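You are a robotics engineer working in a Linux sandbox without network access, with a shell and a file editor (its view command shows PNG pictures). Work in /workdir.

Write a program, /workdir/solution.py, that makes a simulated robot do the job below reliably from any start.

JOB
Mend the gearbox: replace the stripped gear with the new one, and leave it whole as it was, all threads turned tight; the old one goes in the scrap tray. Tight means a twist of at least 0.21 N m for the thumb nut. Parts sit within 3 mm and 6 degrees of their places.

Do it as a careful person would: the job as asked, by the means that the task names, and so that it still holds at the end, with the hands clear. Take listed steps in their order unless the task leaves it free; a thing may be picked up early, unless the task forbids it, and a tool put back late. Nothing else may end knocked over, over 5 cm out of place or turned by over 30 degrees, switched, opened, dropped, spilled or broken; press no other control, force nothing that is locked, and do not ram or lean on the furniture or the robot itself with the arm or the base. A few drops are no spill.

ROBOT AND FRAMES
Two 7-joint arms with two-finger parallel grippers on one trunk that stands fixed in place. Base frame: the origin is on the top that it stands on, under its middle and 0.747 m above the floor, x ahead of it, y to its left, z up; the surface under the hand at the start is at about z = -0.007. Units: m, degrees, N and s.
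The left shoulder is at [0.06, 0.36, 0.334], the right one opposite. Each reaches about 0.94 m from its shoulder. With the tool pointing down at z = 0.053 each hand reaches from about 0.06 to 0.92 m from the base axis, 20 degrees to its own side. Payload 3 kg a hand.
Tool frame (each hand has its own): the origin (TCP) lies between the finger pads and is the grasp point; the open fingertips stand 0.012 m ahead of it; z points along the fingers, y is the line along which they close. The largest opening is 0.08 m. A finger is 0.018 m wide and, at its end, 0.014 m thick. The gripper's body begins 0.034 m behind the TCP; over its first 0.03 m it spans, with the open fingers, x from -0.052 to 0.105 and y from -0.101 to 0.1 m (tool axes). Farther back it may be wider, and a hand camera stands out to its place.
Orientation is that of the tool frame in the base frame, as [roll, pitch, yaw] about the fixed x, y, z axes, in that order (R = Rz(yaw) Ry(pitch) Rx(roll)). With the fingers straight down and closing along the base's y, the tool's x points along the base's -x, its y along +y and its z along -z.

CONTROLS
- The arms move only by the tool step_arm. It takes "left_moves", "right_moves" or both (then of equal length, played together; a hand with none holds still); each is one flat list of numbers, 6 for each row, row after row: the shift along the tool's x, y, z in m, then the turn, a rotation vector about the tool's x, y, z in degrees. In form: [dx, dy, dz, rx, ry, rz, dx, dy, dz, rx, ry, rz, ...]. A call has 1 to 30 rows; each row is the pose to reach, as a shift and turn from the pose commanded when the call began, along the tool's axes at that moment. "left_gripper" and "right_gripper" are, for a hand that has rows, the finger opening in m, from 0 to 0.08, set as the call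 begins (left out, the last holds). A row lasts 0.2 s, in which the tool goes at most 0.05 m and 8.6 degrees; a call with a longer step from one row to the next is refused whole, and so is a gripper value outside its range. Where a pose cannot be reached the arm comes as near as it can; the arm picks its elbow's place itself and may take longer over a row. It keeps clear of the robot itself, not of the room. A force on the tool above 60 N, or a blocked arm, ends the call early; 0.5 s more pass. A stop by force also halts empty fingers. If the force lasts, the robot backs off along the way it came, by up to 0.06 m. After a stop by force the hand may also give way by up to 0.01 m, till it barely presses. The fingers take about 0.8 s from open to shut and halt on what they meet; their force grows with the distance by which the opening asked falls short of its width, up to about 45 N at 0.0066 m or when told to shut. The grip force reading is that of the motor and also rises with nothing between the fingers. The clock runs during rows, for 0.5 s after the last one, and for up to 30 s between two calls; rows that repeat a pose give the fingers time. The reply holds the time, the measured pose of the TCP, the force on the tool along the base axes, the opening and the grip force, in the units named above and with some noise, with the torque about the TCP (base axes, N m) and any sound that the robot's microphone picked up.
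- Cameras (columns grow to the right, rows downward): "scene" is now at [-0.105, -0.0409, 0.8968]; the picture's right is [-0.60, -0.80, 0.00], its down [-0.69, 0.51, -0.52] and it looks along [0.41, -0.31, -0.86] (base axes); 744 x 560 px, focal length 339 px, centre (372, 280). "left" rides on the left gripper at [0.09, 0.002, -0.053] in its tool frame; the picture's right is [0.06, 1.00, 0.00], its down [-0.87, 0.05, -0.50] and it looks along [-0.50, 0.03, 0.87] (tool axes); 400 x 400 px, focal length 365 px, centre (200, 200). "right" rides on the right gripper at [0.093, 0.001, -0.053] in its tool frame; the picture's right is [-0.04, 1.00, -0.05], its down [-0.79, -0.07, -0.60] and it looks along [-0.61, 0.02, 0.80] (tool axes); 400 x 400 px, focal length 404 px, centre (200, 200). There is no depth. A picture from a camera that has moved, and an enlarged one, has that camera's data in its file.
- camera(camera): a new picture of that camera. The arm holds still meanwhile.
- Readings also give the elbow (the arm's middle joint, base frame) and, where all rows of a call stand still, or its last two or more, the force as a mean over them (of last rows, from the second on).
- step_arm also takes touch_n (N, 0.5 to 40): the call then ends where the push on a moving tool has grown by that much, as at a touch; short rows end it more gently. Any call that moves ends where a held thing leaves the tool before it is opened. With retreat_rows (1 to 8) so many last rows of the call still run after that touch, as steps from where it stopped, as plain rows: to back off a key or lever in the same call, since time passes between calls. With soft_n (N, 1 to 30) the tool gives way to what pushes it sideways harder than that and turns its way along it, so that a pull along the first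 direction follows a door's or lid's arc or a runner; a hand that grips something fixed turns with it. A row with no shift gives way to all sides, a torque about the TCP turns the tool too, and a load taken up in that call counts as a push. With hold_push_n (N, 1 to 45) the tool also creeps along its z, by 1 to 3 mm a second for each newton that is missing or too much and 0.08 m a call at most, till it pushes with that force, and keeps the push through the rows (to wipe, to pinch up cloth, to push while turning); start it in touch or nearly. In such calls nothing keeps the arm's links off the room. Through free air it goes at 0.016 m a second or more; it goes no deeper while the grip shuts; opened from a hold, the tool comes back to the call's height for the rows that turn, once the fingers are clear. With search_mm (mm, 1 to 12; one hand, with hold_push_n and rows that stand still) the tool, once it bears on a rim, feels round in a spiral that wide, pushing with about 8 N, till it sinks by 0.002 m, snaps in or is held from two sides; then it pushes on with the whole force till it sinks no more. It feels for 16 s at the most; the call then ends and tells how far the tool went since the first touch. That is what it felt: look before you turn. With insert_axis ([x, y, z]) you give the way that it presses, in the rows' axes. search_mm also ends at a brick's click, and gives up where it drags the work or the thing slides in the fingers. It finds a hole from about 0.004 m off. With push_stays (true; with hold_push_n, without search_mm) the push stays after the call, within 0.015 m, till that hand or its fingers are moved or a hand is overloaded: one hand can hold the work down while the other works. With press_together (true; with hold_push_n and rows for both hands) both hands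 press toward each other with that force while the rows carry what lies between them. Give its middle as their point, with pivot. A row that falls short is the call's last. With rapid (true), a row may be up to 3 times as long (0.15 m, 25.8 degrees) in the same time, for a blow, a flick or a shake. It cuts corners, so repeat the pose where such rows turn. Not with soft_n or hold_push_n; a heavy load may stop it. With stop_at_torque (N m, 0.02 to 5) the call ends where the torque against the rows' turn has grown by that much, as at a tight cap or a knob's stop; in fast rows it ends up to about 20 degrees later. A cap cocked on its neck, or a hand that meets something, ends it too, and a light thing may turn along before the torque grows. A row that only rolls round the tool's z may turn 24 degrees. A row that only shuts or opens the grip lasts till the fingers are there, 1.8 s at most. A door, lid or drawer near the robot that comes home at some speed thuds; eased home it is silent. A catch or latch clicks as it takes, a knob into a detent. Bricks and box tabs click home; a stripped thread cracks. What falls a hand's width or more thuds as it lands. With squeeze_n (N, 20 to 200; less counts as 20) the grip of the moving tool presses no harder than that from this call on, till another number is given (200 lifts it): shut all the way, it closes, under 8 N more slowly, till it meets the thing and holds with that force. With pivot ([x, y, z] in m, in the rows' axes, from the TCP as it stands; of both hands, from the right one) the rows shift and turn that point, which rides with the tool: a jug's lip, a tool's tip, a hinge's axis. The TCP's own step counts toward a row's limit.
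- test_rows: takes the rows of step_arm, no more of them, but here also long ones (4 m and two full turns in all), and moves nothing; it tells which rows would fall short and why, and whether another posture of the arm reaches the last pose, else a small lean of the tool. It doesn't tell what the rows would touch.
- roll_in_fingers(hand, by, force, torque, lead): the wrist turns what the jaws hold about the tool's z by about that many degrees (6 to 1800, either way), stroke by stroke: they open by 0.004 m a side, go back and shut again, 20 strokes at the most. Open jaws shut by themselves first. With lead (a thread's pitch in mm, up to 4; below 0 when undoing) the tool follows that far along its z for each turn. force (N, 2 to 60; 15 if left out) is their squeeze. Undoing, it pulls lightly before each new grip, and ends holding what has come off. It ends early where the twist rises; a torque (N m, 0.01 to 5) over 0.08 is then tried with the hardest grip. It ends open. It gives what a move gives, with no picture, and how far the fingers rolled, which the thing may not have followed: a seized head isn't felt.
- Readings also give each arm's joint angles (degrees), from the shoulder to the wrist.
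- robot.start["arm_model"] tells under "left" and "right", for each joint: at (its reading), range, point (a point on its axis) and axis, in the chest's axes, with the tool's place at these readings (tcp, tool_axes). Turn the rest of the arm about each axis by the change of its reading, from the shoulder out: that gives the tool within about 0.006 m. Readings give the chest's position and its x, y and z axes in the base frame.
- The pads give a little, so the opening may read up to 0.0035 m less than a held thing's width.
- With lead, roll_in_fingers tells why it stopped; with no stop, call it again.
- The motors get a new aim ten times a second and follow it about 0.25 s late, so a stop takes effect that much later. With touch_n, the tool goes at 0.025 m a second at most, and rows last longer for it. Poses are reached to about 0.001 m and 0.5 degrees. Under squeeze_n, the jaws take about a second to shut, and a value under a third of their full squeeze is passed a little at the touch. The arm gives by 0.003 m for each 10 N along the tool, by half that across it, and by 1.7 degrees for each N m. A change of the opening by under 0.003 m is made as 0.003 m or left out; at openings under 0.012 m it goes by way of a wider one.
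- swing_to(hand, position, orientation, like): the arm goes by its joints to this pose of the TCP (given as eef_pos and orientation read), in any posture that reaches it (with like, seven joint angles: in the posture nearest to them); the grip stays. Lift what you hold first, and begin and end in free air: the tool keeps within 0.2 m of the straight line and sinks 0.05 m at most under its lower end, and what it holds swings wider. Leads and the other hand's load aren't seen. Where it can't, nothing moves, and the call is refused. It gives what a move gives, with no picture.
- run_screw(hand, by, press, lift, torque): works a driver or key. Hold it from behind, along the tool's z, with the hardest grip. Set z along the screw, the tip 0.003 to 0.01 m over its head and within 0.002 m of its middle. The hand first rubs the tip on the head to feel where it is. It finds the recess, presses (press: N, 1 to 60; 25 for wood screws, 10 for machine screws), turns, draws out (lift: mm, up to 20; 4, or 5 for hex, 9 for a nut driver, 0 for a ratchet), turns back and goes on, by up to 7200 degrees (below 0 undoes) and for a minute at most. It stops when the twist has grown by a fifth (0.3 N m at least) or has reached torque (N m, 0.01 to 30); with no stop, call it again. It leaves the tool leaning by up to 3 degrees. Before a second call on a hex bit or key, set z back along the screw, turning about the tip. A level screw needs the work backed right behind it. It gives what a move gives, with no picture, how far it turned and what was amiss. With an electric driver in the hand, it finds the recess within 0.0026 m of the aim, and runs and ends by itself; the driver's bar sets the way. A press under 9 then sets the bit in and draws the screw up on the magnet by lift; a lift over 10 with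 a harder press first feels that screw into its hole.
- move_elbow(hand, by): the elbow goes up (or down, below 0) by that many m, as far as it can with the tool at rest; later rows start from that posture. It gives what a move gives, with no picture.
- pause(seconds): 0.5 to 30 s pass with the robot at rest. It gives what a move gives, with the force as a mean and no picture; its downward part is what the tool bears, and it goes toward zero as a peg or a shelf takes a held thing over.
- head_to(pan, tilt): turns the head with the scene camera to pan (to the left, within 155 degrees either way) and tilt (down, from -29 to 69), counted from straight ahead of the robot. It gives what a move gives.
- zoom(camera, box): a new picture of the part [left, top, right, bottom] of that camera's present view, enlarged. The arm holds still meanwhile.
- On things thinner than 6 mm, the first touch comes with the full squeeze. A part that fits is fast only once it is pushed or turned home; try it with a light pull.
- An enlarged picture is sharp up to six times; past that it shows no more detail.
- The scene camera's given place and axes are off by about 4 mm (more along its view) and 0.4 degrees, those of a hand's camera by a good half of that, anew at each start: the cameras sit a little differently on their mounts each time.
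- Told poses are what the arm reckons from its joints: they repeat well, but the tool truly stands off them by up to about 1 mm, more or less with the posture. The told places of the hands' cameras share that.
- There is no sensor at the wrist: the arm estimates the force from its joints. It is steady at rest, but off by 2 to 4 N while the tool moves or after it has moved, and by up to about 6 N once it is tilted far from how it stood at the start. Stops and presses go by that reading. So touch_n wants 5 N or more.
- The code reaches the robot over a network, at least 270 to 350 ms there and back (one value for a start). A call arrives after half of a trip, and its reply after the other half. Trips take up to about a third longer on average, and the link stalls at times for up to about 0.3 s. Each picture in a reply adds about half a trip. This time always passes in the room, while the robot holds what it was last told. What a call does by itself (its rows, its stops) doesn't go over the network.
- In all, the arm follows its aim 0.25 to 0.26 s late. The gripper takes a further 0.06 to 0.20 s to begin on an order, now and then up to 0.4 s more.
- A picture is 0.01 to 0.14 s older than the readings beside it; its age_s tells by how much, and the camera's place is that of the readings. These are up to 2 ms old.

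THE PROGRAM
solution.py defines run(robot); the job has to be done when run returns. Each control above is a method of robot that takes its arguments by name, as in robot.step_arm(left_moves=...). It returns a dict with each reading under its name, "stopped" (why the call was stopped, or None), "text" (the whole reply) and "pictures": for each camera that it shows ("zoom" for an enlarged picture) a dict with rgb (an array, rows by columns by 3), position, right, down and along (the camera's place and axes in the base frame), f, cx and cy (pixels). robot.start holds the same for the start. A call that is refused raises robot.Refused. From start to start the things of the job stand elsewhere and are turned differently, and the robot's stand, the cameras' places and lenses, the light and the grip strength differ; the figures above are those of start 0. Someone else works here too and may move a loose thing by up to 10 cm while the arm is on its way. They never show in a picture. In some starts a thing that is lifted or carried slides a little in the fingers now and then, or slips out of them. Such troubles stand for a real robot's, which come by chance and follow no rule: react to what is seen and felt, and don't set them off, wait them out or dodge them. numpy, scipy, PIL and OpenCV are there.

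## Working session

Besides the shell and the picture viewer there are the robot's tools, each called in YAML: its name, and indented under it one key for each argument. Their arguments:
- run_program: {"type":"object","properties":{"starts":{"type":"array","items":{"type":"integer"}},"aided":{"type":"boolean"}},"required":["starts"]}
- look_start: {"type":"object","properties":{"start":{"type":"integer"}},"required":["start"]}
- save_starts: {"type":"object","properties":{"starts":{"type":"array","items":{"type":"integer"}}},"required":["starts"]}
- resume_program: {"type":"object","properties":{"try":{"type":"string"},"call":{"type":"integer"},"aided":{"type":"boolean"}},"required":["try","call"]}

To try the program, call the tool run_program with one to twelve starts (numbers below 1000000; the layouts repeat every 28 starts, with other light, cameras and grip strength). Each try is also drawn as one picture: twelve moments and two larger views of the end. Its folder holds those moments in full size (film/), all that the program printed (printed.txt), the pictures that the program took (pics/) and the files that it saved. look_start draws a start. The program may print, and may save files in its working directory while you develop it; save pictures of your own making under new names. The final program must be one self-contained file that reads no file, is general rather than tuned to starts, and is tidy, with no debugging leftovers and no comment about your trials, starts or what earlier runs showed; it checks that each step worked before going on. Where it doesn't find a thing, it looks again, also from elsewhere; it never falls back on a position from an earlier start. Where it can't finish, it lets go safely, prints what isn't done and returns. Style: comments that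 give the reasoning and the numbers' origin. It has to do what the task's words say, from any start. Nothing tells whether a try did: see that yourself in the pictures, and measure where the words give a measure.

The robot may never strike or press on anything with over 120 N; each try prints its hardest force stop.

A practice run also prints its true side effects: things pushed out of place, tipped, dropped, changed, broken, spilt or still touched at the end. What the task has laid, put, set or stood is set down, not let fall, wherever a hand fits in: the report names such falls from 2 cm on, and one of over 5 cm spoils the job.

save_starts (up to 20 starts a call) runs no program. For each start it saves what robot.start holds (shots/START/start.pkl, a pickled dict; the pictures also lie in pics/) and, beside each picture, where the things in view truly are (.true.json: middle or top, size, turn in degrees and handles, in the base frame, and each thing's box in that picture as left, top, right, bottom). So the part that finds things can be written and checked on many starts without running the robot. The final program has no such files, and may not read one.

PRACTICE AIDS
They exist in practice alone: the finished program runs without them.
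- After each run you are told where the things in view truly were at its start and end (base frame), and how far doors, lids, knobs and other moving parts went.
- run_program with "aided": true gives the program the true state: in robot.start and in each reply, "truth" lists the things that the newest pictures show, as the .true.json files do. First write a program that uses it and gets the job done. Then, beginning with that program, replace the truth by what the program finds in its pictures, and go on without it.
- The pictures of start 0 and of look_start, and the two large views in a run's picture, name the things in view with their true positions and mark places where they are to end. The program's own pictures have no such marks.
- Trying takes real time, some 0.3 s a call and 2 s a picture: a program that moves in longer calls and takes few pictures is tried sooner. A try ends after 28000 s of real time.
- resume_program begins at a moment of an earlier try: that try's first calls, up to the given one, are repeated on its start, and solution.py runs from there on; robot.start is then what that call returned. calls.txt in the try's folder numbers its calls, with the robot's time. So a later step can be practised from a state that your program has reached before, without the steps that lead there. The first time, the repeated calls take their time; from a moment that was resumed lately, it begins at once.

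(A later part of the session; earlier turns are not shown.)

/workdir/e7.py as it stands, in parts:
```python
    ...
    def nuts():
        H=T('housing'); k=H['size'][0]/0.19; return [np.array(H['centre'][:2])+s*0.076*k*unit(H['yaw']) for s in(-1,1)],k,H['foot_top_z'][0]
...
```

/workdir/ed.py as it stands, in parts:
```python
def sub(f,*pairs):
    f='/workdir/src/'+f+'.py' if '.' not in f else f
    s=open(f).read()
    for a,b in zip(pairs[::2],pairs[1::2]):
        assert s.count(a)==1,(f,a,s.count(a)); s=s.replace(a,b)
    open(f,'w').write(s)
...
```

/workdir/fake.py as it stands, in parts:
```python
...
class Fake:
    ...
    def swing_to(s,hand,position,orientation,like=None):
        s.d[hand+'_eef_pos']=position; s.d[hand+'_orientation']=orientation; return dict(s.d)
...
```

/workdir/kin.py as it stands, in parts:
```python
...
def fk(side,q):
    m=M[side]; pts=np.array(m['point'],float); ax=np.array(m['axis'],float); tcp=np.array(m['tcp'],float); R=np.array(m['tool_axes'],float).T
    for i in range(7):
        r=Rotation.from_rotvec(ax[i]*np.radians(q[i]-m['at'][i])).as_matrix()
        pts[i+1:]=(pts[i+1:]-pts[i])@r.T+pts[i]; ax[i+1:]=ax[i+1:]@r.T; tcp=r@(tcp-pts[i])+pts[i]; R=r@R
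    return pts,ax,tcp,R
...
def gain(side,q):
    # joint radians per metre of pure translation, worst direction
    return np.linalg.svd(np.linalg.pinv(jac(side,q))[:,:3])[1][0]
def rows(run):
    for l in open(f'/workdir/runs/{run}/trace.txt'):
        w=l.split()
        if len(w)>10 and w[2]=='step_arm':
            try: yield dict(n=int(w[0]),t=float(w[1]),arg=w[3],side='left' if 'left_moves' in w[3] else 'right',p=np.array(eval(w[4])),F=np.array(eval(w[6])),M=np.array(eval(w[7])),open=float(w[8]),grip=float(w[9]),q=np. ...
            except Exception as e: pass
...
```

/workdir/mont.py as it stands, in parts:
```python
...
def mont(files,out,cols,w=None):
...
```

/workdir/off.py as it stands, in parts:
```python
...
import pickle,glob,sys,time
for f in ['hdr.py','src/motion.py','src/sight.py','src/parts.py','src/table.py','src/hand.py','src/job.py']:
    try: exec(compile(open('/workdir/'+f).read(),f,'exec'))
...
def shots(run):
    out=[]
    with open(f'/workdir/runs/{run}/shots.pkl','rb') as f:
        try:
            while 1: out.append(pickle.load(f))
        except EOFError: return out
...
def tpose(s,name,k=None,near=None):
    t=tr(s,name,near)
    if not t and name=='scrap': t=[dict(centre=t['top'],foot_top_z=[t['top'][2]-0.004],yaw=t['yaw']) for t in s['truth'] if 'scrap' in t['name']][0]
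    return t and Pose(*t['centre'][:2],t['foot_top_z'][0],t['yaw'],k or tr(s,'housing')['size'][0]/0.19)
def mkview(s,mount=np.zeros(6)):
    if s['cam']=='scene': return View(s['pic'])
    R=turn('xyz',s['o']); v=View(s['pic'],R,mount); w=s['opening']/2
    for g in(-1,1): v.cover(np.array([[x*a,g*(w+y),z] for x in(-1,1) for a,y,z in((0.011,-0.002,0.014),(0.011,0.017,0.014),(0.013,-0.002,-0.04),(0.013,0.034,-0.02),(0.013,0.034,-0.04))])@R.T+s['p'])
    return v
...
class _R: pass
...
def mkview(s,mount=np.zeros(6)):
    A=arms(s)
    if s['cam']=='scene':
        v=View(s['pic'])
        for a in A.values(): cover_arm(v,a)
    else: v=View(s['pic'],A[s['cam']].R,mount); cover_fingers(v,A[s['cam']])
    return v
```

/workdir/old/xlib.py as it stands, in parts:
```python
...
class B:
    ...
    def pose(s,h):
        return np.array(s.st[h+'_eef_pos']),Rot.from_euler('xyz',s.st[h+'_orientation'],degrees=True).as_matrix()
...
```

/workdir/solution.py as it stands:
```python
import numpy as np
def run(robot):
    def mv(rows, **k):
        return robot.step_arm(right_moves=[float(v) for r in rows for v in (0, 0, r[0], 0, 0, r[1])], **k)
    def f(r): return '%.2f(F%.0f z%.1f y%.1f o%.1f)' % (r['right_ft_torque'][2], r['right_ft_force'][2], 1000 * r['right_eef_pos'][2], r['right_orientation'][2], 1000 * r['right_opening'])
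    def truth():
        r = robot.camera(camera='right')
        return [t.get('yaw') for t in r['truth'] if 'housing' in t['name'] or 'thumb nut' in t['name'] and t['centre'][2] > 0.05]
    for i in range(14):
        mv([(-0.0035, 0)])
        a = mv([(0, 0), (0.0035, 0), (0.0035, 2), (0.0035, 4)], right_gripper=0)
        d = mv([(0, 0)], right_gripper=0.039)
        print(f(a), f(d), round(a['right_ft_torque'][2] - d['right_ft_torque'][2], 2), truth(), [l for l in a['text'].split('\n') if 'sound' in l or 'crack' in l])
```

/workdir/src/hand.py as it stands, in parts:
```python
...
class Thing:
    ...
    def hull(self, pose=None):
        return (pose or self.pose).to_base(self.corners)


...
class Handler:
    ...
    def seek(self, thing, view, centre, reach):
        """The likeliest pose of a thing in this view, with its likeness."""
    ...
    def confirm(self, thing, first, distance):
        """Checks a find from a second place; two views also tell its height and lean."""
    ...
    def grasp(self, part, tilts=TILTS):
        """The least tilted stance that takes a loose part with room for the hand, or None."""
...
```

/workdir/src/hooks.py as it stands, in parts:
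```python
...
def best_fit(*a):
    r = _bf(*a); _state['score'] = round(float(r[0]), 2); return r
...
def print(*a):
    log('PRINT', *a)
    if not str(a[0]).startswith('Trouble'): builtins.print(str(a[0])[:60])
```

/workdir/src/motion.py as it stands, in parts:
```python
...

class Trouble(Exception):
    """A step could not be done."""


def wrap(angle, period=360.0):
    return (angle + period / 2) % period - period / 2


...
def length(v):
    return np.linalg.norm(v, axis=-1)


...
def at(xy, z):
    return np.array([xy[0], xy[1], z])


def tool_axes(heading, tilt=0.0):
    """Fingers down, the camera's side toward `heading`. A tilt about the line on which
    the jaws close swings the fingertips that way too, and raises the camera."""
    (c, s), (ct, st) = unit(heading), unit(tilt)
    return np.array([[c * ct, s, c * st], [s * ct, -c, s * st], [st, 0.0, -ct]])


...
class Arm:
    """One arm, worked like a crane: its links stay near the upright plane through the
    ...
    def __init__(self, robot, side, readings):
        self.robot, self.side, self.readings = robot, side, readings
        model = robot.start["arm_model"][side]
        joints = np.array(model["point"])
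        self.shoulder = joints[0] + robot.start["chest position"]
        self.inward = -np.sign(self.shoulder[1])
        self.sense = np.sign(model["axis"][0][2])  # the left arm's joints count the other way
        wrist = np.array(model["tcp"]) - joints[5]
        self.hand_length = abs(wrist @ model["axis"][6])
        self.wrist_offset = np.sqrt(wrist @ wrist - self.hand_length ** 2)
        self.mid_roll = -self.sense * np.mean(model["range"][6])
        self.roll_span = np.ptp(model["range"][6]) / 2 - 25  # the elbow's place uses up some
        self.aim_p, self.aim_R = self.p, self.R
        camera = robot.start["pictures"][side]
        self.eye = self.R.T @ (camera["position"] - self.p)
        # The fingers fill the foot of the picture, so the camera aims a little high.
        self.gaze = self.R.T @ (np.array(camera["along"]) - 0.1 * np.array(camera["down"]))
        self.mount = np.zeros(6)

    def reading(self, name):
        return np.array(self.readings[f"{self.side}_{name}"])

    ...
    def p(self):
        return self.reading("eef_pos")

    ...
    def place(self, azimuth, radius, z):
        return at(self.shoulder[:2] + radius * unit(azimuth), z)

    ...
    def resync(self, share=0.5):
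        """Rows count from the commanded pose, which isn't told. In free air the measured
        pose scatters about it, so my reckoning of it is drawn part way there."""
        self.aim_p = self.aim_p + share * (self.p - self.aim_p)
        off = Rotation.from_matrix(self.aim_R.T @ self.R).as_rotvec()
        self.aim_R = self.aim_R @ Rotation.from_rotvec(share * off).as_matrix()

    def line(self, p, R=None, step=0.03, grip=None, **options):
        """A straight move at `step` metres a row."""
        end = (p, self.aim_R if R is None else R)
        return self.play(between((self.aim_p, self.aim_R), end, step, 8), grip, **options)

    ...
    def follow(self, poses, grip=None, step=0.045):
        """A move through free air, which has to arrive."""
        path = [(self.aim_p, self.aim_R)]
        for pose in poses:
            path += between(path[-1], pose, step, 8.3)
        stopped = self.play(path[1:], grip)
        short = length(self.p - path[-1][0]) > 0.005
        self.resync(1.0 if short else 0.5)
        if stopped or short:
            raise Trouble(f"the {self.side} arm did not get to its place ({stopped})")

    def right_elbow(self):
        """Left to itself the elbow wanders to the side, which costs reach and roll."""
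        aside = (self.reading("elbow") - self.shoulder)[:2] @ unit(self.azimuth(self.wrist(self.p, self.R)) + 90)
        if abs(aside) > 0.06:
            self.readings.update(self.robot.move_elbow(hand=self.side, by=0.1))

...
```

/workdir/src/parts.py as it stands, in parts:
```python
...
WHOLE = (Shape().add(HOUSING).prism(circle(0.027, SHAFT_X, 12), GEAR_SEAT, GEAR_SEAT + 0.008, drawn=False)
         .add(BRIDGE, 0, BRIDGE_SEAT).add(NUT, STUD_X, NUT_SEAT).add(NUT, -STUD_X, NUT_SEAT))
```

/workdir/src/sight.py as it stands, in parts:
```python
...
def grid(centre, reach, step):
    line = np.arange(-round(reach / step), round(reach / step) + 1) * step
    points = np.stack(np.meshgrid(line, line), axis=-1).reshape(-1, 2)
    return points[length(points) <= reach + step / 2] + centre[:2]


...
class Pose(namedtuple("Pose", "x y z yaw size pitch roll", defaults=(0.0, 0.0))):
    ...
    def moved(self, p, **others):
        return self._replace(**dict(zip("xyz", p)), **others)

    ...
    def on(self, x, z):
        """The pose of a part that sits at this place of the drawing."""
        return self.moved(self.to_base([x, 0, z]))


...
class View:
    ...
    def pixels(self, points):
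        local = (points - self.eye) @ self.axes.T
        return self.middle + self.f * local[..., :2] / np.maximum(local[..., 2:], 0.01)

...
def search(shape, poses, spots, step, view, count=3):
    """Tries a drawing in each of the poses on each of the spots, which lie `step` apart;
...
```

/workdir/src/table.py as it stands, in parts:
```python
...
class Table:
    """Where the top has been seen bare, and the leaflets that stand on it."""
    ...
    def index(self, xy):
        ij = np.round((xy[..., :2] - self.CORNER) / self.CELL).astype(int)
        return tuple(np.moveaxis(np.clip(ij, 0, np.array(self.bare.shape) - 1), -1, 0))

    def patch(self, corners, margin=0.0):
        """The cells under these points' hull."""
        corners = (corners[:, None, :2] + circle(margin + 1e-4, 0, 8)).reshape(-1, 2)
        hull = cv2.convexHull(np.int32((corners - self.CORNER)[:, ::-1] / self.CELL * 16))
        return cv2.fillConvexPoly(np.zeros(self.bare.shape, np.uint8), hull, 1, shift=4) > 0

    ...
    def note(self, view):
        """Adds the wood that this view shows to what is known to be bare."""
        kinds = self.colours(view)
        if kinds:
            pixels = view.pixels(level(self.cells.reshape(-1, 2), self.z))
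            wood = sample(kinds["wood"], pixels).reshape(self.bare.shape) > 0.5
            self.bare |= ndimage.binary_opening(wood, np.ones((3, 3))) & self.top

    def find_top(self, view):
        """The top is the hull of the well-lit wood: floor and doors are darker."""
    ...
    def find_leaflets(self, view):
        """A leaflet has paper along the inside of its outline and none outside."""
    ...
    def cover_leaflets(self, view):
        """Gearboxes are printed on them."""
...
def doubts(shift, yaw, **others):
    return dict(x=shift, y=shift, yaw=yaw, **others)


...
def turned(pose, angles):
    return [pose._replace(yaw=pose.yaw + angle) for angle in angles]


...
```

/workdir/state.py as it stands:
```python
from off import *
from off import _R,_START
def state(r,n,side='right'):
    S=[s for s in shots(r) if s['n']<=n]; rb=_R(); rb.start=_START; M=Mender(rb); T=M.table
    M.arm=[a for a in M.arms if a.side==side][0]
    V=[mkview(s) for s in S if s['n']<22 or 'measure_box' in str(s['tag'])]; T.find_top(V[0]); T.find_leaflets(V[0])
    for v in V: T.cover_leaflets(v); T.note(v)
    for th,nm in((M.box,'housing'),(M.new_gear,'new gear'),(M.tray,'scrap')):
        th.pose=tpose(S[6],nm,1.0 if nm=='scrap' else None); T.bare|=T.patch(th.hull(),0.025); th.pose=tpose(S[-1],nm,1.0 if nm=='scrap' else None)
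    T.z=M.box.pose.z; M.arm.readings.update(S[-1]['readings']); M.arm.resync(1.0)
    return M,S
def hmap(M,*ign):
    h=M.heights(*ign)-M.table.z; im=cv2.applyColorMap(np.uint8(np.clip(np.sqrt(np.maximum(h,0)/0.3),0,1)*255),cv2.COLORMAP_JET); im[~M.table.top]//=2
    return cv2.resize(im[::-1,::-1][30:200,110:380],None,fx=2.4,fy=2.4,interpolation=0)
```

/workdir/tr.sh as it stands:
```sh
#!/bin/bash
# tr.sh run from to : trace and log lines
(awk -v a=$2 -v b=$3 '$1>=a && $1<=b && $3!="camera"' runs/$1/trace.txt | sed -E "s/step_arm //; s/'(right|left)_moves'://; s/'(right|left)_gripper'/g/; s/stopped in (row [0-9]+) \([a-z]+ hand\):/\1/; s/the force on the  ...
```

View /workdir/v/a.png

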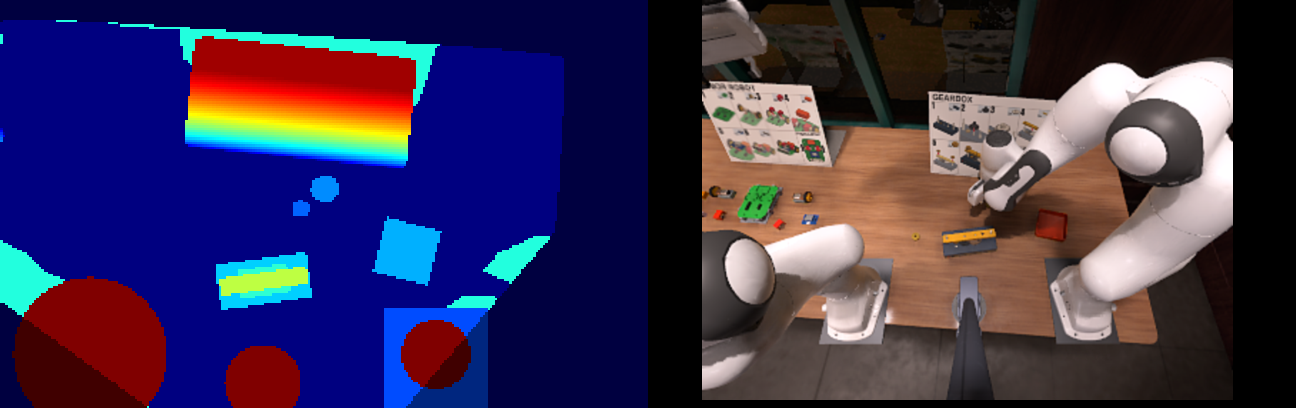

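```bash
cd /workdir && ./tr.sh 019_start66 178 206 50 | cut -c1-210; diff <(sed -n '/^def hand_points/,/^class Mender/p' runs/019_start66/solution.py) <(cat src/hand.py src/job.py | sed -n '/^def hand_points/,/^class Mender/p')
```

```text
178 417.7 {(10,[0,-0,-.0006,0,0,-179.9982]),g:.0} [.222,-.0739,.0983] [179.7,.2,30.7] [-1.1,-1.2,-1] [.12,-.07,-.03] .0266 34.3 [47.3,-3.9,14.2,168.6,3.1,15.5,-152.2]
179 418.9 {(2,[-0,0,-.0028,0,0,0])} [.222,-.0739,.1005] [179.8,.2,30.5] [-.1,-.1,.3] [0,-.04,-.05] .0266 34.2 [47.4,-4.5,14.1,168.7,3.6,16,-152.4]
179 t419 comes_up True 2.2 [-0.1,-0.1,0.3]
180 t419 take_hold  see_hold 0.84 thumb nut err[0.0 0.1 0.1] yaw-0.3 lean0/0
181 420.9 {(3,[-0,0,-.0094,0,0,0]),'touch_n':10} [.2228,-.0737,.1108] [179.8,.2,30.5] [-2.3,-1,-.2] [.05,-.21,-.11] .0266 33.8 [48,-7,13.9,168.7,5,18.4,-153.5]
182 t421 follow_slide  see_hold [0,-0,0] thumb nut err[-0.2 -0.7 0.4] yaw-0.3 lean0/0
183 423.0 {(11,[.1515,-.0263,.0659,.1469,.0309,6.3346])} [.2679,-.0299,.1239] [179.8,.6,27.7] [-2,-2.4,1.8] [.15,-.28,-.08] .0 26.6 [45.2,-1.1,12.7,157.8,1,23.9,-150.7] ['row 4 the held thing left the tool]
183 t423 PRINT Trouble in taking the second nut off: the thumb nut slipped out of the fingers
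184 424.5 {(1,[0,0,0,0,0,0]),g:.03} [.268,-.0297,.1238] [179.8,.6,27.7] [-1.1,-2.3,1.6] [.11,-.15,-.02] .0301 .0 [45.2,-1.1,12.7,157.7,1,24,-150.7]
185 425.9 {(3,[-.0004,.0001,-.04,0,0,0])} [.268,-.0301,.1636] [179.8,.6,27.7] [-.3,-.4,.1] [-.16,-.13,.01] .0301 .0 [45.8,-8.4,12.6,157.3,3.8,31.6,-152.7]
186 431.7 {(24,[.011,.0058,.0801,.9016,-.1735,164.9142]),g:.08} [.2796,-.0306,.0838] [-180,0,-137.3] [-.1,-1.4,1.4] [0,-.06,.13] .08 .0 [36.8,7.8,17.6,156.4,-8.3,16.3,19.5]
187 t432 refine False 0.22 thumb nut err[-95.1 48.1 0.2] yaw-8.3 lean0/0
188 434.9 {(8,[-.013,-.004,-.1267,3.2816,24.8553,-14.8023]),g:.08} [.2918,-.0248,.2109] [-180,-24.6,-122.2] [.4,-1.1,.7] [.29,-.02,.03] .08 .0 [34.3,.3,21.4,134.8,-1,69.5,-1.5]
189 t435 seek 0.6913 thumb nut err[-133.5 4.4 47.6] yaw-8.5 lean84/0
190 443.0 {(7,[.0234,.027,.114,3.8176,-24.6026,-17.3636]),g:.08} [.2317,-.0687,.117] [179.9,0,-104.4] [-.7,-.8,0] [.26,-.11,.13] .08 .1 [40,-7.5,21.8,167.2,8.5,20,-22]
191 t443 seek 0.4689 thumb nut err[-146.2 21.1 46.5] yaw-6.9 lean92/0
191 t443 confirm True 0.41 thumb nut err[-133.5 4.2 47.9] yaw-8.3 lean84/0
191 t443 PRINT Trouble in taking the second nut off: there is no room to take the thumb nut
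192 445.4 {(1,[0,0,0,0,0,0]),g:.08} [.2318,-.0686,.1172] [179.9,-.1,-104.5] [-.7,-.9,0] [.23,-.13,.12] .08 .0 [39.9,-7.5,21.8,167.2,8.5,20.1,-22]
193 446.8 {(3,[0,0,-.04,0,0,0])} [.2323,-.0694,.1564] [179.8,-.1,-104.5] [-1.1,-1.9,-.3] [.2,-.01,-.15] .08 .0 [42,-16.6,20.2,166.8,11.9,29.5,-24.5]
194 448.6 {(4,[-.0141,.0286,-.0282,.1211,-.0592,8.5223]),g:.08} [.2081,-.048,.1858] [179.9,.1,-113] [.4,-1.4,-.5] [.15,0,-.1] .08 .1 [43.7,-21.6,23.9,164.7,14.8,36.1,-12.8]
195 t449 refine True 0.71 gearbox err[-1.0 -0.3 0.2] yaw-0.5 lean0/0
196 450.9 {(4,[.0055,-.0324,.0329,.0528,.0471,6.5266]),g:.08} [.236,-.0655,.1527] [180,-.3,-119.3] [-1.2,-1.6,.7] [.09,.01,.23] .08 .2 [38.7,-15.1,23.5,165.9,12.4,28.9,-10.2]
198 453.9 {(8,[-.0364,-0,.0239,-.0411,39.85,.1119]),g:.08} [.2544,-.0342,.1285] [-179.8,-40.2,-119.7] [-1.2,-1.8,1.2] [.28,-.11,.17] .08 .1 [34.9,17,24.6,130.7,-6.9,74.3,5.1]
199 t454 height_on_seat sits None 0.24 thumb nut T(thumb nut [0.363,-0.078,0.004] y-134.0 t0)
200 457.0 {(8,[.0016,.0017,.0602,5.1588,-39.8785,-14.3613]),g:.08} [.233,-.0682,.084] [-179.6,.1,-104.9] [-.8,-.2,-.1] [.08,-.03,.19] .08 .1 [32.7,1.2,25.8,166.6,-4.4,12.1,-12.4]
201 t457 refine False 0.21 thumb nut err[-140.6 4.1 0.2] yaw-8.3 lean0/0
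202 460.1 {(8,[-.004,-.0132,-.1266,-3.4293,24.9344,14.5721]),g:.08} [.2466,-.0676,.21] [179.7,-25,-119.5] [.5,-1.8,1.2] [.2,.03,.04] .08 .0 [31.6,-10,26.3,145.9,3.3,68.2,-5.8]
203 t460 seek 0.6147 thumb nut err[-0.4 -0.6 0.2] yaw-8.0 lean0/0
204 468.7 {(10,[-.1016,-.1175,.0921,-3.6811,-24.8254,17.2323]),g:.08} [.374,-.0793,.0832] [-180,0,-137.1] [-1,-.9,.7] [-.04,-.19,.1] .08 .0 [23.5,10.7,16.3,151.8,-9.5,18.2,5.6]
205 t469 seek 0.7056 thumb nut err[-0.4 -0.1 0.2] yaw3.4 lean0/0
205 t469 confirm True 0.67 thumb nut err[-0.4 -0.1 0.2] yaw0.5 lean0/0
205 t469 PRINT Trouble in taking the second nut off: there is no room to take the thumb nut
206 471.0 {(1,[0,0,0,0,0,0]),g:.08} [.374,-.0793,.0833] [180,0,-137] [-1.1,-.9,.8] [-.04,-.2,.08] .08 .0 [23.6,10.7,16.3,151.8,-9.5,18.2,5.6]
```

```bash
cd /workdir && cat > t.py <<'E'
from state import *
M,S=state('019_start66',205)
print([(s['n'],s['tag']) for s in S if s['n']<50]); print(M.table.leaflets)
T=Table(); V=[mkview(s) for s in S if s['n']<18 or 'measure_box' in str(s['tag'])]; T.find_top(V[0]); T.find_leaflets(V[0])
for v in V: T.cover_leaflets(v); T.note(v)
for th in (M.box,M.new_gear,M.tray): T.bare|=T.patch(th.hull(),0.025)
T.z=M.table.z; M.table=T
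n=M.nuts[1]; n.fitted=False; n.pose=tpose(S[-1],'thumb nut',near=np.array([.363,-.078])); print(M.grasp(n))
M.nuts[0].fitted=False; M.nuts[0].pose=n.pose.moved([.235,.19])
v1,v2=[mkview(s,np.array([0.0018,0.0001,-0.0051,0.178,-0.1027,0.0787])) for s in S[-2:]]
n.pose=M.seek(n,v1,np.array([.222,-.074,0]),.22)[1]; print(n.pose); M.look_at=lambda *a,**k:v2
print(M.confirm(n,v1,.14),n.pose,M.grasp(n))
E
python3 t.py; grep -n "new gear" runs/019_start66/log.txt | cut -c1-150
```

```text
[(6, None), (7, None), (8, None), (9, None), (11, None), (15, None), (21, 'find gearbox'), (23, 'measure_box '), (25, 'measure_box '), (27, 'measure_box '), (29, 'measure_box '), (31, 'measure_box '), (33, 'measure_box '), (35, 'measure_box '), (37, 'measure_box '), (39, 'measure_box '), (41, 'measure_box '), (43, 'measure_box '), (46, 'find tray'), (48, 'find new gear')]
[Pose(x=np.float64(0.4814051566486011), y=np.float64(-0.06719725658786552), z=-0.005, yaw=np.float64(-5.909487823316956), size=np.float64(1.039558631632135), pitch=0.0, roll=0.0), Pose(x=np.float64(0.6973435213635234), y=np.float64(0.6330979653076187), z=-0.005, yaw=np.float64(114.32145579388781), size=np.float64(0.9432920072528419), pitch=0.0, roll=0.0)]
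(array([ 0.363 , -0.078 ,  0.0124]), np.float64(207.94340871032026), 0)
Pose(x=np.float64(0.36270786674825567), y=np.float64(-0.07865805328432138), z=-0.004, yaw=np.float64(-133.85715935806155), size=0.968421052631579, pitch=0.0, roll=0.0)
True Pose(x=np.float64(0.36258865444114186), y=np.float64(-0.07806700533898067), z=-0.004, yaw=np.float64(-134.55092323510746), size=0.968421052631579, pitch=0.0, roll=0.0) (array([ 0.3626, -0.0781,  0.0124]), np.float64(207.9754480495507), 0)
3:19 t37 choose_arm right 2 gearbox err[-5.8 -4.0 -1.0] yaw0.2 lean0/0 new gear err[-6.9 -4.7 -1.0] yaw-0.4 lean0/0 tray [0.2716,-0.2997,-0.005,76.3] 
7:48 t109 refine True 0.8 new gear err[-0.4 -0.5 0.6] yaw-0.5 lean0/0
67:269 t574 PRINT Not done: taking the second nut off; taking the bridge off; putting the stripped gear in the tray; fitting the new gear; fitting the
```

```bash
cd /workdir && cat >> t.py <<'E'
mont([hmap(M),np.uint8(S[0]['pic']['rgb'][...,::-1]*(0.5+0.5*V[0].open[...,None]))[100:460,100:]],'v/a.png',2)
E
python3 t.py >/dev/null && echo ok
```

```text
ok
```

View /workdir/v/a.png

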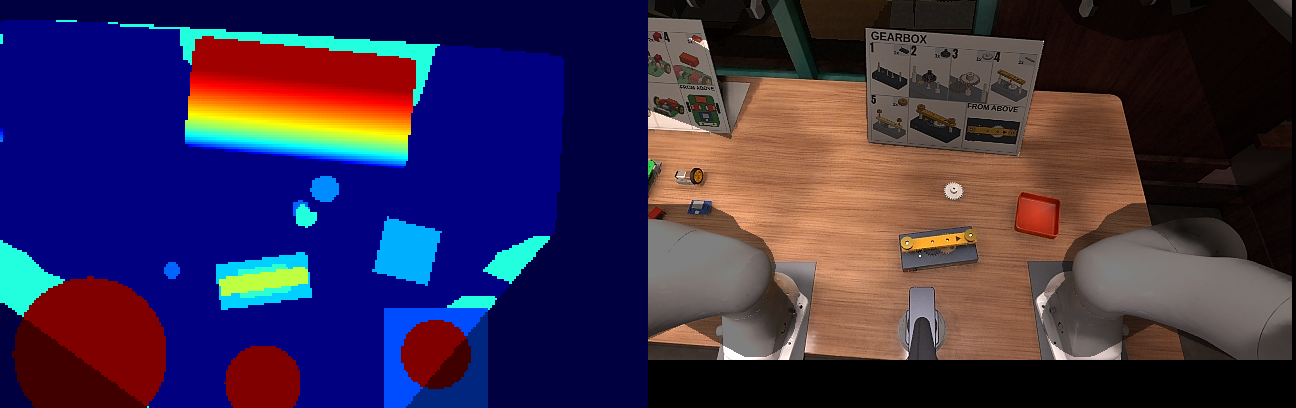

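```bash
cd /workdir && ./tr.sh 019_start57 49 53 | cut -c1-260; ./tr.sh 019_start78 456 470 | cut -c1-260;  ./tr.sh 019_start78 481 490 | cut -c1-260
```

```text
49 t182 seek 0.1063 gearbox err[53.5 252.6 -3.0] yaw-102.3 lean0/0
50 194.5 {(9,[.0871,.1052,.0559,-17.8345,9.6908,30.8025]),g:.08} [.1654,.0829,.2002] [179.9,-34.8,-153.1] [1.8,-.4,0] [.18,-.07,-.09] .0799 .0 [42.3,11,26.3,126,18.8,71.8,32.1]
51 t194 seek 0.1128 gearbox err[-177.4 184.2 -3.0] yaw-108.2 lean0/0
52 209.2 {(29,[.2885,-.0578,.1844,74.1211,-3.5756,-128.6106]),g:.08} [.013,.0252,.4304] [179.8,-30.7,-91.4] [.8,-.7,.4] [.15,-.07,-.06] .0799 .1 [53.7,-13.3,37.1,113.3,8.3,108.2,-.1] ["right hand out of reach, approached as far as the arm can: row 13 (row 13: 
52 t209 PRINT Trouble in making room to work: the right arm did not get to its place (None)
52 t209 work_place right [0.06,0.165,0,-30]
53 211.2 {(1,[0,0,0,0,0,0])} [.3688,.2771,.5599] [179.8,.1,165.1] [.3,.3,.6] [-.13,-.14,.03] .0799 .1 [14.4,-39.4,.4,121.2,.1,98.1,-.2]
456 969.8 {(1,[0,0,0,0,0,0]),g:.0} [.4152,-.3646,.0138] [-179.8,-.2,179.2] [1.7,-.3,-.6] [.04,.08,.35] .027 67.0 [-.3,19.5,-.6,160.2,-1.1,.5,1]
457 t970 take_hold  see_hold 0.89 thumb nut err[0.2 0.3 -0.3] yaw-0.4 lean0/0
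458 971.7 {(3,[.0001,-.0001,-.032,0,0,0])} [.4145,-.3647,.0455] [-179.8,-.2,179.2] [1.7,0,-2.4] [-.08,.17,-.03] .027 66.8 [-.3,11.9,-.6,162.2,-1.1,6.1,1]
459 977.9 {(27,[.121,.2185,-.0814,.255,-.2373,-175.9285])} [.2972,-.1441,.1273] [-179.9,-.1,-5.3] [2.4,-.2,-2] [.08,.27,.08] .027 67.4 [11.8,-14.3,36.9,169.8,22.1,23.1,-147.3]
460 981.4 {(17,[-.0956,.0646,.0001,.0055,-.021,-29.3215])} [.1998,-.1962,.2555] [-179.9,0,24.3] [.6,-.4,-4.2] [.2,.03,.09] .027 66.7 [-5,-98.7,54,173.8,55,102.4,-204.1] ['right hand out of reach, approached as far as the arm can: row 12 (row 12: joint 2, 4 at 
460 t981 PRINT Trouble in tightening the second nut: the right arm did not get to its place (None)
461 982.4 {(1,[0,0,0,0,0,0]),'touch_n':15} [.2001,-.1963,.2555] [-179.9,0,24.1] [.4,-.5,-4] [.22,-.02,.08] .027 66.7 [-5.1,-98.6,54,173.7,55,102.4,-204]
462 t982 follow_slide  see_hold [0,-0,-0.3] thumb nut err[0.0 -0.3 -0.3] yaw-0.5 lean0/0
463 984.0 {(23,[.0649,-.1307,.2101,-.097,.03,34.3745])} [.2008,-.1966,.2525] [-179.9,0,24.1] [1.1,-.1,-1.4] [.13,.11,.3] .027 67.4 [-4.8,-98.5,54.6,174,55.6,102,-203.9] ['right hand out of reach, approached as far as the arm can: row 1 (row 1: joint 2, 4 at it
464 987.5 {(15,[-.0056,.0021,.126,-.1,-.0003,-.3421])} [.2287,-.1633,.1354] [179.8,.1,24.2] [1.4,.4,-.7] [-.1,.16,.22] .027 66.6 [-6.4,-83.5,85.9,173.8,85,84,-204.3] ['right hand out of reach, approached as far as the arm can: row 13 (row 13: joint 4 at its en
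464 t988 PRINT Trouble in tightening the second nut: the right arm did not get to its place (None)
465 988.6 {(1,[0,0,0,0,0,0]),'touch_n':15} [.2287,-.1629,.1354] [179.8,.2,24.2] [1.2,.6,-.8] [-.12,.12,.19] .027 67.4 [-6.6,-83.5,85.8,173.7,84.9,84.1,-204.4]
466 t989 follow_slide  see_hold [0,-0,-0.3] thumb nut err[-0.4 0.1 0.6] yaw-0.4 lean1/1
467 994.6 {(24,[.025,-.1134,.0893,.2118,-.198,139.2745])} [.2087,-.0624,.0773] [179.7,0,-99.9] [.9,-.2,-2.5] [.06,-.04,.27] .027 66.7 [-15.9,-54.5,99.8,159.5,84.9,53.9,-70.7] ["right hand out of reach, approached as far as the arm can: row 21 (row 21: the arm 
468 1000.9 {(30,[.1382,-.0111,-.1005,.1718,.3255,-124.3417])} [.1991,-.1959,.2556] [179.8,-.1,23.6] [2.7,1.4,-2.1] [-.11,.24,.06] .027 67.4 [-4.5,-98.8,54.1,173.7,54.9,102.3,-202.9] ['right hand out of reach, approached as far as the arm can: row 27 (row 27: j
469 1001.9 {(2,[0,0,.0512,-0,-0,0])} [.1993,-.1952,.253] [179.7,-.1,23.6] [.9,-.5,-1.4] [-.08,.23,.23] .027 67.2 [-4.2,-98.7,54.8,173.9,55.5,102,-202.7] ['right hand out of reach, approached as far as the arm can: row 1 (row 1: joint 2, 4 at its end (1 is at t
469 t1002 PRINT Trouble in tightening the second nut: the right arm did not get to its place (None)
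470 1002.9 {(1,[0,0,0,0,0,0]),'touch_n':15} [.1994,-.1951,.253] [179.7,-.1,23.6] [.9,-.4,-1.5] [-.09,.23,.23] .027 67.4 [-4.2,-98.6,54.8,173.9,55.5,102,-202.7]
481 1023.1 {(15,[-.0048,.0024,.1257,.1003,.0997,.358])} [.2288,-.1632,.1358] [179.9,.2,24.3] [1.1,.6,-3.1] [.04,.01,.03] .027 67.4 [-6,-78.1,84.1,173.8,82.6,78.9,-204.1] ['right hand out of reach, approached as far as the arm can: row 13 (row 13: joint 4 at it
481 t1023 PRINT Trouble in tightening the second nut: the right arm did not get to its place (None)
482 1024.1 {(1,[0,0,0,0,0,0]),'touch_n':15} [.2288,-.1627,.1359] [179.9,.3,24.3] [1.2,.5,-3.4] [.04,.04,.04] .027 67.0 [-6.2,-78,84.1,173.7,82.5,79,-204.1]
483 t1024 follow_slide  see_hold [-0,-0,-0.3] thumb nut err[-0.3 -0.7 0.2] yaw-0.3 lean1/1
484 1029.5 {(22,[.0115,-.1193,.09,.272,.0114,122.0576])} [.197,-.0626,.0768] [179.9,.2,-83] [1.4,-.9,-1.8] [.22,.05,.08] .027 66.0 [-12.8,-55.3,99.6,160.5,85.9,54.4,-86] ["right hand out of reach, approached as far as the arm can: row 19 (row 19: the arm would
485 1032.1 {(9,[-.0011,.0006,-.3232,0,0,0])} [.1973,-.0628,.4004] [-180,0,-83.4] [1.6,-.2,-3.1] [-.01,.1,.05] .027 67.5 [.7,-65.7,43.4,143.4,38.9,93.7,-71.6]
486 1034.8 swing_to {'hand':'right','position':[.3690962644125019,-.27707790556719336,.56],'orientation':[180,0,-165],'like':[15,-30,0,120,0,90,0]} [.3692,-.277,.56] [179.8,0,-164.8] [1.1,1,-1.4] [-.1,.2,0] .027 66.6 [14.4,-39.3,.3,121.1,.4,98.2,-.5]
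486 t1035 PRINT Not done: tightening the second nut; putting the gearbox back in its place
```

```bash
cd /workdir && cat > slips.py <<'E'
from kin import *
runs=[r.split('/')[-1] for r in sorted(glob.glob('/workdir/runs/%s*'%sys.argv[1]))]
for run in runs:
    try: R=list(rows(run))
    except: continue
    for i,r in enumerate(R):
        if 'left the tool' in r['rest']:
            L=[l for l in open(f'runs/{run}/log.txt') if l[0].isdigit() and r['n']<=int(l.split()[0])<r['n']+14 and re.search('Trouble|refine|confirm|sits',l)]
            print(run[4:],r['n'],'from',R[i-1]['p'],'moved',np.round(1000*(r['p']-R[i-1]['p'])),re.findall(r'row \d+',r['rest'])[:1],r['arg'][15:19],'|',' | '.join(' '.join(l.split()[2:])[-48:] for l in L[:3]))
E
python3 slips.py '01[3-9]' | cut -c1-260
```

```text
start11 241 from [ 0.3631 -0.0972  0.0359] moved [ 29. -57.  41.] ['row 5'] (16, | he bridge: the bridge slipped out of the fingers | e 0.24 bridge err[13.6 -27.7 2.7] yaw5.4 lean0/0 | e 0.74 bridge err[0.4 -0.1 -0.5] yaw-0.3 lean0/0
start11 238 from [ 0.4305 -0.1402  0.0348] moved [  1. -21.  42.] ['row 6'] (23, | st nut: the thumb nut slipped out of the fingers | 0.72 thumb nut err[-0.3 0.1 -0.2] yaw0.6 lean0/0 | .71 thumb nut err[-0.2 -0.2 -0.2] yaw0.1 lean0/0
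start25 46 from [ 0.2432 -0.2629  0.1002] moved [79.  9.  4.] ['row 13'] (20, |  0.54 gearbox err[-1.4 0.2 -2.1] yaw-0.4 lean0/0
start25 519 from [ 0.3734 -0.2476  0.0985] moved [-16. -18.   4.] ['row 5'] (28, | 0.66 gearbox err[-0.0 -0.3 -0.5] yaw-0.2 lean0/0
start25 539 from [ 0.277  -0.2549  0.0986] moved [-70.   5.   5.] ['row 11'] (11, |  0.71 gearbox err[-0.4 -0.8 -0.5] yaw0.2 lean0/0
start25 549 from [ 0.2211 -0.2422  0.0991] moved [-14.  -7.   4.] ['row 4'] (4,[ |  0.72 gearbox err[0.1 -0.0 -0.5] yaw-0.3 lean0/0
start4 76 from [0.2275 0.154  0.082 ] moved [ 1. -2.  0.] ['row 5'] (10, | g the first nut off: the jaws lost the thumb nut |  gearbox err[111.5 -21.5 -10.6] yaw105.5 lean0/0 | .47 gearbox err[-4.1 -0.8 -10.6] yaw-0.2 lean0/0
start4 78 from [0.2263 0.151  0.0826] moved [4. 1. 1.] ['row 10'] (10, | g the first nut off: the jaws lost the thumb nut |  gearbox err[111.5 -21.5 -10.6] yaw105.5 lean0/0 | .47 gearbox err[-4.1 -0.8 -10.6] yaw-0.2 lean0/0
start7 183 from [ 0.3091 -0.104   0.1196] moved [ 128. -298.    0.] ['row 17'] (29, | ay: the stripped gear slipped out of the fingers |  True 0.59 tray err[0.6 0.1 -0.1] yaw0.2 lean0/0 | tripped gear err[-1.7 -26.9 -0.1] yaw3.6 lean0/0
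start66 183 from [ 0.2228 -0.0737  0.1108] moved [45. 44. 13.] ['row 4'] (11, | ut off: the thumb nut slipped out of the fingers | 22 thumb nut err[-95.1 48.1 0.2] yaw-8.3 lean0/0 |  thumb nut err[-133.5 4.2 47.9] yaw-8.3 lean84/0
```

```bash
cd /workdir && cat ed.py && cp -r src old/src_019 && cat > t.py <<'E'
from ed import *
sub('motion','''class Trouble(Exception):
    """A step could not be done."""
''','''class Trouble(Exception):
    """A step could not be done."""


class OutOfReach(Trouble):
    """The arm fell short of a pose."""
''',
'''        model = robot.start["arm_model"][side]
''','''        self.model = model = robot.start["arm_model"][side]
''',
'''            raise Trouble(f"the {self.side} arm did not get to its place ({stopped})")''',
'''            raise OutOfReach(f"the {self.side} arm did not get to its place: {stopped or 'it fell short'}")''')
s=open('src/motion.py').read()
s=s[:s.index('    def right_elbow')]+'''    def swing(self, p, R, like):
        self.readings.update(self.robot.swing_to(
            hand=self.side, position=p.tolist(), like=[float(angle) for angle in like],
            orientation=Rotation.from_matrix(R).as_euler("xyz", degrees=True).tolist()))
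        self.aim_p, self.aim_R = p, R
        if self.readings["stopped"]:
            self.resync(1.0)

    def tuck(self, azimuth):
        """Stands the arm up, elbow in the crane's plane, the hand high over all on the table."""
        self.line(at(self.aim_p, max(self.aim_p[2], 0.40)), step=0.04)
        self.swing(self.place(azimuth, 0.32, 0.56), tool_axes(azimuth + 180),
                   [self.sense * azimuth, -30, 0, 120, 0, 90, 0])

    def rates(self, joints):
        """How the tool shifts and turns with each joint, in this posture."""
        points, axes = np.array([*self.model["point"], self.model["tcp"]]), np.array(self.model["axis"], float)
        for i, angle in enumerate(joints - self.model["at"]):
            R = Rotation.from_rotvec(axes[i] * angle, degrees=True).as_matrix()
            points[i + 1:] = (points[i + 1:] - points[i]) @ R.T + points[i]
            axes[i + 1:] = axes[i + 1:] @ R.T
        return np.c_[np.cross(axes, points[-1] - points[:-1]), axes].T

    def awkwardness(self, joints):
        """Chiefly the joints' travel for a shift of the tool, in radians to the metre. It is
        5 or 6 in a good posture; from about 11 on, the arm may shudder against a hard thing."""
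        to_stops = abs(joints - np.transpose(self.model["range"])).min(axis=0)
        return (np.linalg.norm(np.linalg.pinv(self.rates(joints))[:, :3], 2)
                + abs(joints[2]) / 25 + np.maximum(3 - to_stops / 2, 0).sum())

    def ease(self):
        """Left to itself the arm wanders into awkward postures. This takes it to the best one
        nearby, the tool at rest, in stages of 32 degrees, in which the tool strays by 1 mm."""
        now, (low, high) = self.reading("joint angles"), np.transpose(self.model["range"])
        best, stages = self.awkwardness(now) - 1, []
        for way in np.outer((1, -1), np.linalg.svd(self.rates(now))[2][-1]):
            path = [now]
            while len(path) < 36 and np.all((path[-1] + 4 * way > low) & (path[-1] + 4 * way < high)):
                path.append(path[-1] + 4 * way)
                idle = np.linalg.svd(self.rates(path[-1]))[2][-1]  # the joints' move that leaves the tool alone
                way = idle * np.sign(idle @ way)
                if (cost := self.awkwardness(path[-1])) < best:
                    best, stages = cost, path[:0:-8][::-1]
        with suppress(self.robot.Refused):
            for like in stages:
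                self.swing(self.aim_p, self.aim_R, like)
'''
open('src/motion.py','w').write(s)
E
python3 t.py && python3 --version && cat > t.py <<'E'
from kin import *
from off import _R,_START
import random
runs=[r.split('/')[-1] for r in sorted(glob.glob('/workdir/runs/01[89]_*'))]
R=[r for run in runs for r in rows(run) if r['p'][2]<0.14]; random.seed(1); random.shuffle(R)
rb=_R(); rb.start=_START; rb.Refused=KeyError; T=[];k=0
for r in R[:300]:
    a=Arm(rb,r['side'],dict(_START)); a.readings[r['side']+'_joint angles']=r['q']; out=[]; a.swing=lambda p,R,l:out.append(l)
    t0=time.time(); a.ease(); t0=time.time()-t0
    tilt=np.degrees(np.arccos(-fk(r['side'],r['q'])[3][2,2])); T.append((t0,len(out),gain(r['side'],r['q']),gain(r['side'],out[-1] if out else r['q'])))
    if out and (tilt>5 or T[-1][3]>7 or len(out)>3) and k<22: k+=1; print('%.0f'%tilt,np.round(r['q']),'%.1f'%T[-1][2],len(out),np.round(out[-1]),'%.1f'%T[-1][3],'drift %.0f'%(1000*length(fk(r['side'],out[-1])[2]-fk(r['side'],r['q'])[2])))
print(np.percentile(T,[25,50,75,90,100],axis=0).T)
E
python3 t.py
```

```text
def sub(f,*pairs):
    f='/workdir/src/'+f+'.py' if '.' not in f else f
    s=open(f).read()
    for a,b in zip(pairs[::2],pairs[1::2]):
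        assert s.count(a)==1,(f,a,s.count(a)); s=s.replace(a,b)
    open(f,'w').write(s)
def span(f,a,b,new):
    f='/workdir/src/'+f+'.py'; s=open(f).read(); i=s.index(a); j=s.index(b,i+1) if b else len(s)
    open(f,'w').write(s[:i]+new+s[j:])
Python 3.13.15
0 [ -42.   11.   61.  157.  -30.   20. -128.] 22.8 4 [  25.    4.    1.  159.    0.   17. -149.] 5.1 drift 3
55 [ 34.   4.  31. 165. -35.  66.  -6.] 8.2 2 [ 66.   3.  -0. 165. -34.  64.  -8.] 6.1 drift 0
10 [  0.  17. -17. 158.  22.  17. -15.] 8.5 2 [-23.  16.   1. 159.  -0.  15.   0.] 5.1 drift 1
35 [ 15.  11.  12. 166.  -5.  38.   4.] 6.8 1 [ 29.  11.   0. 166.  -0.  38.   0.] 5.9 drift 0
20 [-23.  -4. -22. 163.  -2.  41.   2.] 6.8 1 [-45.  -4.   1. 163.   1.  41.   1.] 5.5 drift 0
40 [ 73.  23. -26. 127.   9.  73.  -7.] 4.9 2 [ 46.  20.   1. 127.  -0.  72.   1.] 4.6 drift 2
10 [ 38.  -1.  26. 161.  -5.  30. -12.] 8.3 2 [ 64.  -1.   0. 161.  -6.  30. -11.] 5.3 drift 0
20 [-15.  15. -18. 146.  -7.  38. -21.] 4.9 1 [-34.  14.   0. 146. -15.  39. -15.] 4.4 drift 1
10 [ 42.  -4.  28. 165.  12.  28.  12.] 8.1 2 [ 67.  -4.   2. 165.   7.  28.  15.] 5.8 drift 0
10 [  6.  -6.  16. 166.   5.  29.  -1.] 6.8 1 [ 22.  -6.  -1. 166.   1.  29.   2.] 5.9 drift 0
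10 [ 44.  18. -15. 157.  45.  18.   7.] 10.1 2 [ 10.  16.  13. 159.  18.  12.  27.] 5.3 drift 2
20 [ 24.  -9.  32. 167.   6.  41.  -6.] 8.4 2 [ 53.  -7.   0. 167.  -1.  41.  -1.] 6.0 drift 1
[[ 0.0159  0.0161  0.0165  0.0168  0.0179]
 [ 0.      1.      2.      2.      4.    ]
 [ 5.6592  6.7177  9.5035 12.0072 22.7838]
 [ 4.7265  5.4925  6.0422  6.2546  7.0484]]/workdir/t.py:10: RuntimeWarning: invalid value encountered in arccos
  tilt=np.degrees(np.arccos(-fk(r['side'],r['q'])[3][2,2])); T.append((t0,len(out),gain(r['side'],r['q']),gain(r['side'],out[-1] if out else r['q'])))
```

```bash
cd /workdir && cat > t.py <<'E'
from off import *
import re
runs=[r.split('/')[-1] for r in sorted(glob.glob('/workdir/runs/01[689]_*'))]
for run in runs:
    S=[s for s in shots(run) if s['tag']=='find gearbox']
    if not S: continue
    s=S[0]; v=mkview(s); t=tpose(s,'housing'); m=re.search(r'choose_arm.*gearbox err\[(\S+) (\S+) (\S+)\] yaw(\S+)',open(f'runs/{run}/log.txt').read()); e=np.array(m.groups(),float)
    pose=t.moved(t.p+e[:3]/1000,yaw=t.yaw+e[3]); step=.0035
    guesses=[pose]+[g for _,g in search(WHOLE,turned(pose,(-6,-3,0,3,6)),grid(pose.xy,.015,step),step,v,2)]
    o=[]
    for d in (doubts(.004,8),doubts(.004,8,z=.005),doubts(.004,8,z=.005,size=.03)):
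        sc,p=best_fit(WHOLE,guesses,[v],d,step); o.append('%.2f %s %.3f'%(sc,np.round(1000*(p.p-t.p)),p.size-t.size))
    print(run[4:],np.round(e),*o,sep=' | ')
E
python3 t.py
```

```text
start11 | [-2.  4. -4.  0.] | 0.42 [ 2. -3. -4.] 0.000 | 0.57 [ 4. -1. -7.] 0.000 | 0.57 [ 2. -2. -4.] -0.010
start5 | [ 0.  2.  2. -0.] | 0.37 [-1.  2.  2.] 0.000 | 0.60 [-1. -1. -2.] 0.000 | 0.60 [-1.  1.  1.] -0.015
start9 | [-1. -2.  2. -0.] | 0.44 [-1. -3.  2.] 0.000 | 0.51 [-0. -3.  1.] 0.000 | 0.51 [-1. -3.  2.] -0.004
start11 | [-2.  5. -4.  0.] | 0.42 [ 2. -3. -4.] 0.000 | 0.57 [ 4. -2. -7.] 0.000 | 0.57 [ 2. -2. -4.] -0.010
start12 | [ 2. -3.  0.  0.] | 0.56 [4. 2. 0.] 0.000 | 0.56 [ 4.  2. -0.] 0.000 | 0.56 [ 4.  2. -0.] -0.000
start18 | [ 4.  1. -3. -0.] | 0.48 [-0.  1. -3.] 0.000 | 0.69 [1. 2. 1.] 0.000 | 0.69 [ 0.  1. -2.] 0.011
start2 | [12.  5. -5.  0.] | 0.35 [ 2.  3. -5.] 0.000 | 0.64 [1. 2. 1.] 0.000 | 0.64 [ 1.  1. -3.] 0.015
start25 | [ 7. -5. -4.  1.] | 0.43 [-1. -2. -4.] 0.000 | 0.59 [-0. -1. -1.] 0.000 | 0.59 [-0. -1. -3.] 0.008
start26 | [ 3.  1.  5. -0.] | 0.60 [-3. -1.  5.] 0.000 | 0.61 [-3. -1.  4.] 0.000 | 0.61 [-3. -1.  5.] -0.003
start34 | [-2. -4.  4.  1.] | 0.52 [ 3. -2.  4.] 0.000 | 0.52 [ 3. -2.  4.] 0.000 | 0.51 [ 3. -2.  3.] 0.002
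start4 | [-1.  4. -2.  0.] | 0.58 [ 5.  3. -2.] 0.000 | 0.65 [ 5.  4. -3.] 0.000 | 0.65 [ 5.  3. -3.] -0.001
start41 | [ 2.  1. -1. -1.] | 0.51 [ 1.  1. -1.] 0.000 | 0.70 [ 2.  1. -3.] 0.000 | 0.70 [ 2.  0. -2.] -0.006
start7 | [-7.  3. -2.  0.] | 0.40 [-4. -1. -2.] 0.000 | 0.69 [-1.  0.  4.] 0.000 | 0.70 [-2.  0. -1.] 0.016
start4 | [-1.  4. -2.  0.] | 0.58 [ 5.  3. -2.] 0.000 | 0.65 [ 5.  4. -3.] 0.000 | 0.65 [ 5.  3. -3.] -0.001
start57 | [-2. -5. -3. -0.] | 0.34 [ 0.  1. -3.] 0.000 | 0.61 [2. 0. 2.] 0.000 | 0.62 [ 2.  0. -2.] 0.015
start59 | [-2. -5. -3. -0.] | 0.51 [-3.  2. -3.] 0.000 | 0.64 [-2.  1. -1.] 0.000 | 0.64 [-2.  2. -2.] 0.006
start66 | [-6. -4. -1.  0.] | 0.46 [ 0. -1. -1.] 0.000 | 0.68 [-1.  1. -4.] 0.000 | 0.68 [-0. -0. -1.] -0.010
start69 | [-1. -0. -1. -0.] | 0.51 [ 2. -1. -1.] 0.000 | 0.65 [ 1. -1.  1.] 0.000 | 0.65 [ 1. -1. -0.] 0.004
start70 | [-4.  8.  1.  0.] | 0.34 [0. 0. 1.] 0.000 | 0.61 [ 1. -2.  6.] 0.000 | 0.62 [ 1. -1.  3.] 0.013
start71 | [8. 2. 3. 0.] | 0.34 [-2. -2.  3.] 0.000 | 0.62 [-1. -2. -2.] 0.000 | 0.62 [-2. -2.  2.] -0.013
start73 | [-0.  3. -1.  1.] | 0.65 [-1. -2. -1.] 0.000 | 0.65 [-1. -2. -1.] 0.000 | 0.65 [-1. -2. -1.] 0.002
start75 | [ 5.  5. -2.  0.] | 0.45 [ 2.  1. -2.] 0.000 | 0.54 [ 1. -0.  0.] 0.000 | 0.54 [ 2. -0. -1.] 0.007
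start78 | [-2. -1. -3.  0.] | 0.55 [-0. -0. -3.] 0.000 | 0.67 [-0. -1. -0.] 0.000 | 0.67 [-0. -1. -2.] 0.006
start80 | [ 5.  5.  5. -0.] | 0.34 [ 3. -3.  5.] 0.000 | 0.64 [ 2.  1. -0.] 0.000 | 0.65 [ 2. -1.  4.] -0.015
```

```bash
cd /workdir && cat > t.py <<'E'
from off import *
runs=[r.split('/')[-1] for r in sorted(glob.glob('/workdir/runs/01[89]_*'))]
A=[];B=[]
for run in runs[::2]:
    S=shots(run); o=[]
    for name in ('stripped gear','new gear'):
        s=[s for s in S if s['tag']=='find '+name]
        if s:
            s=s[-1]; v=mkview(s); c=v.pixels(tpose(s,name).on(0,.008).p).astype(int); im=np.pad(s['pic']['rgb'],((100,100),(100,100),(0,0)))[c[1]+10:c[1]+190,c[0]+10:c[0]+190,::-1]; o.append(im)
    if len(o)==2: A.append(o[0]);B.append(o[1])
mont(A[:7]+B[:7],'v/a.png',7)
E
python3 t.py && echo ok
```

```text
ok
```

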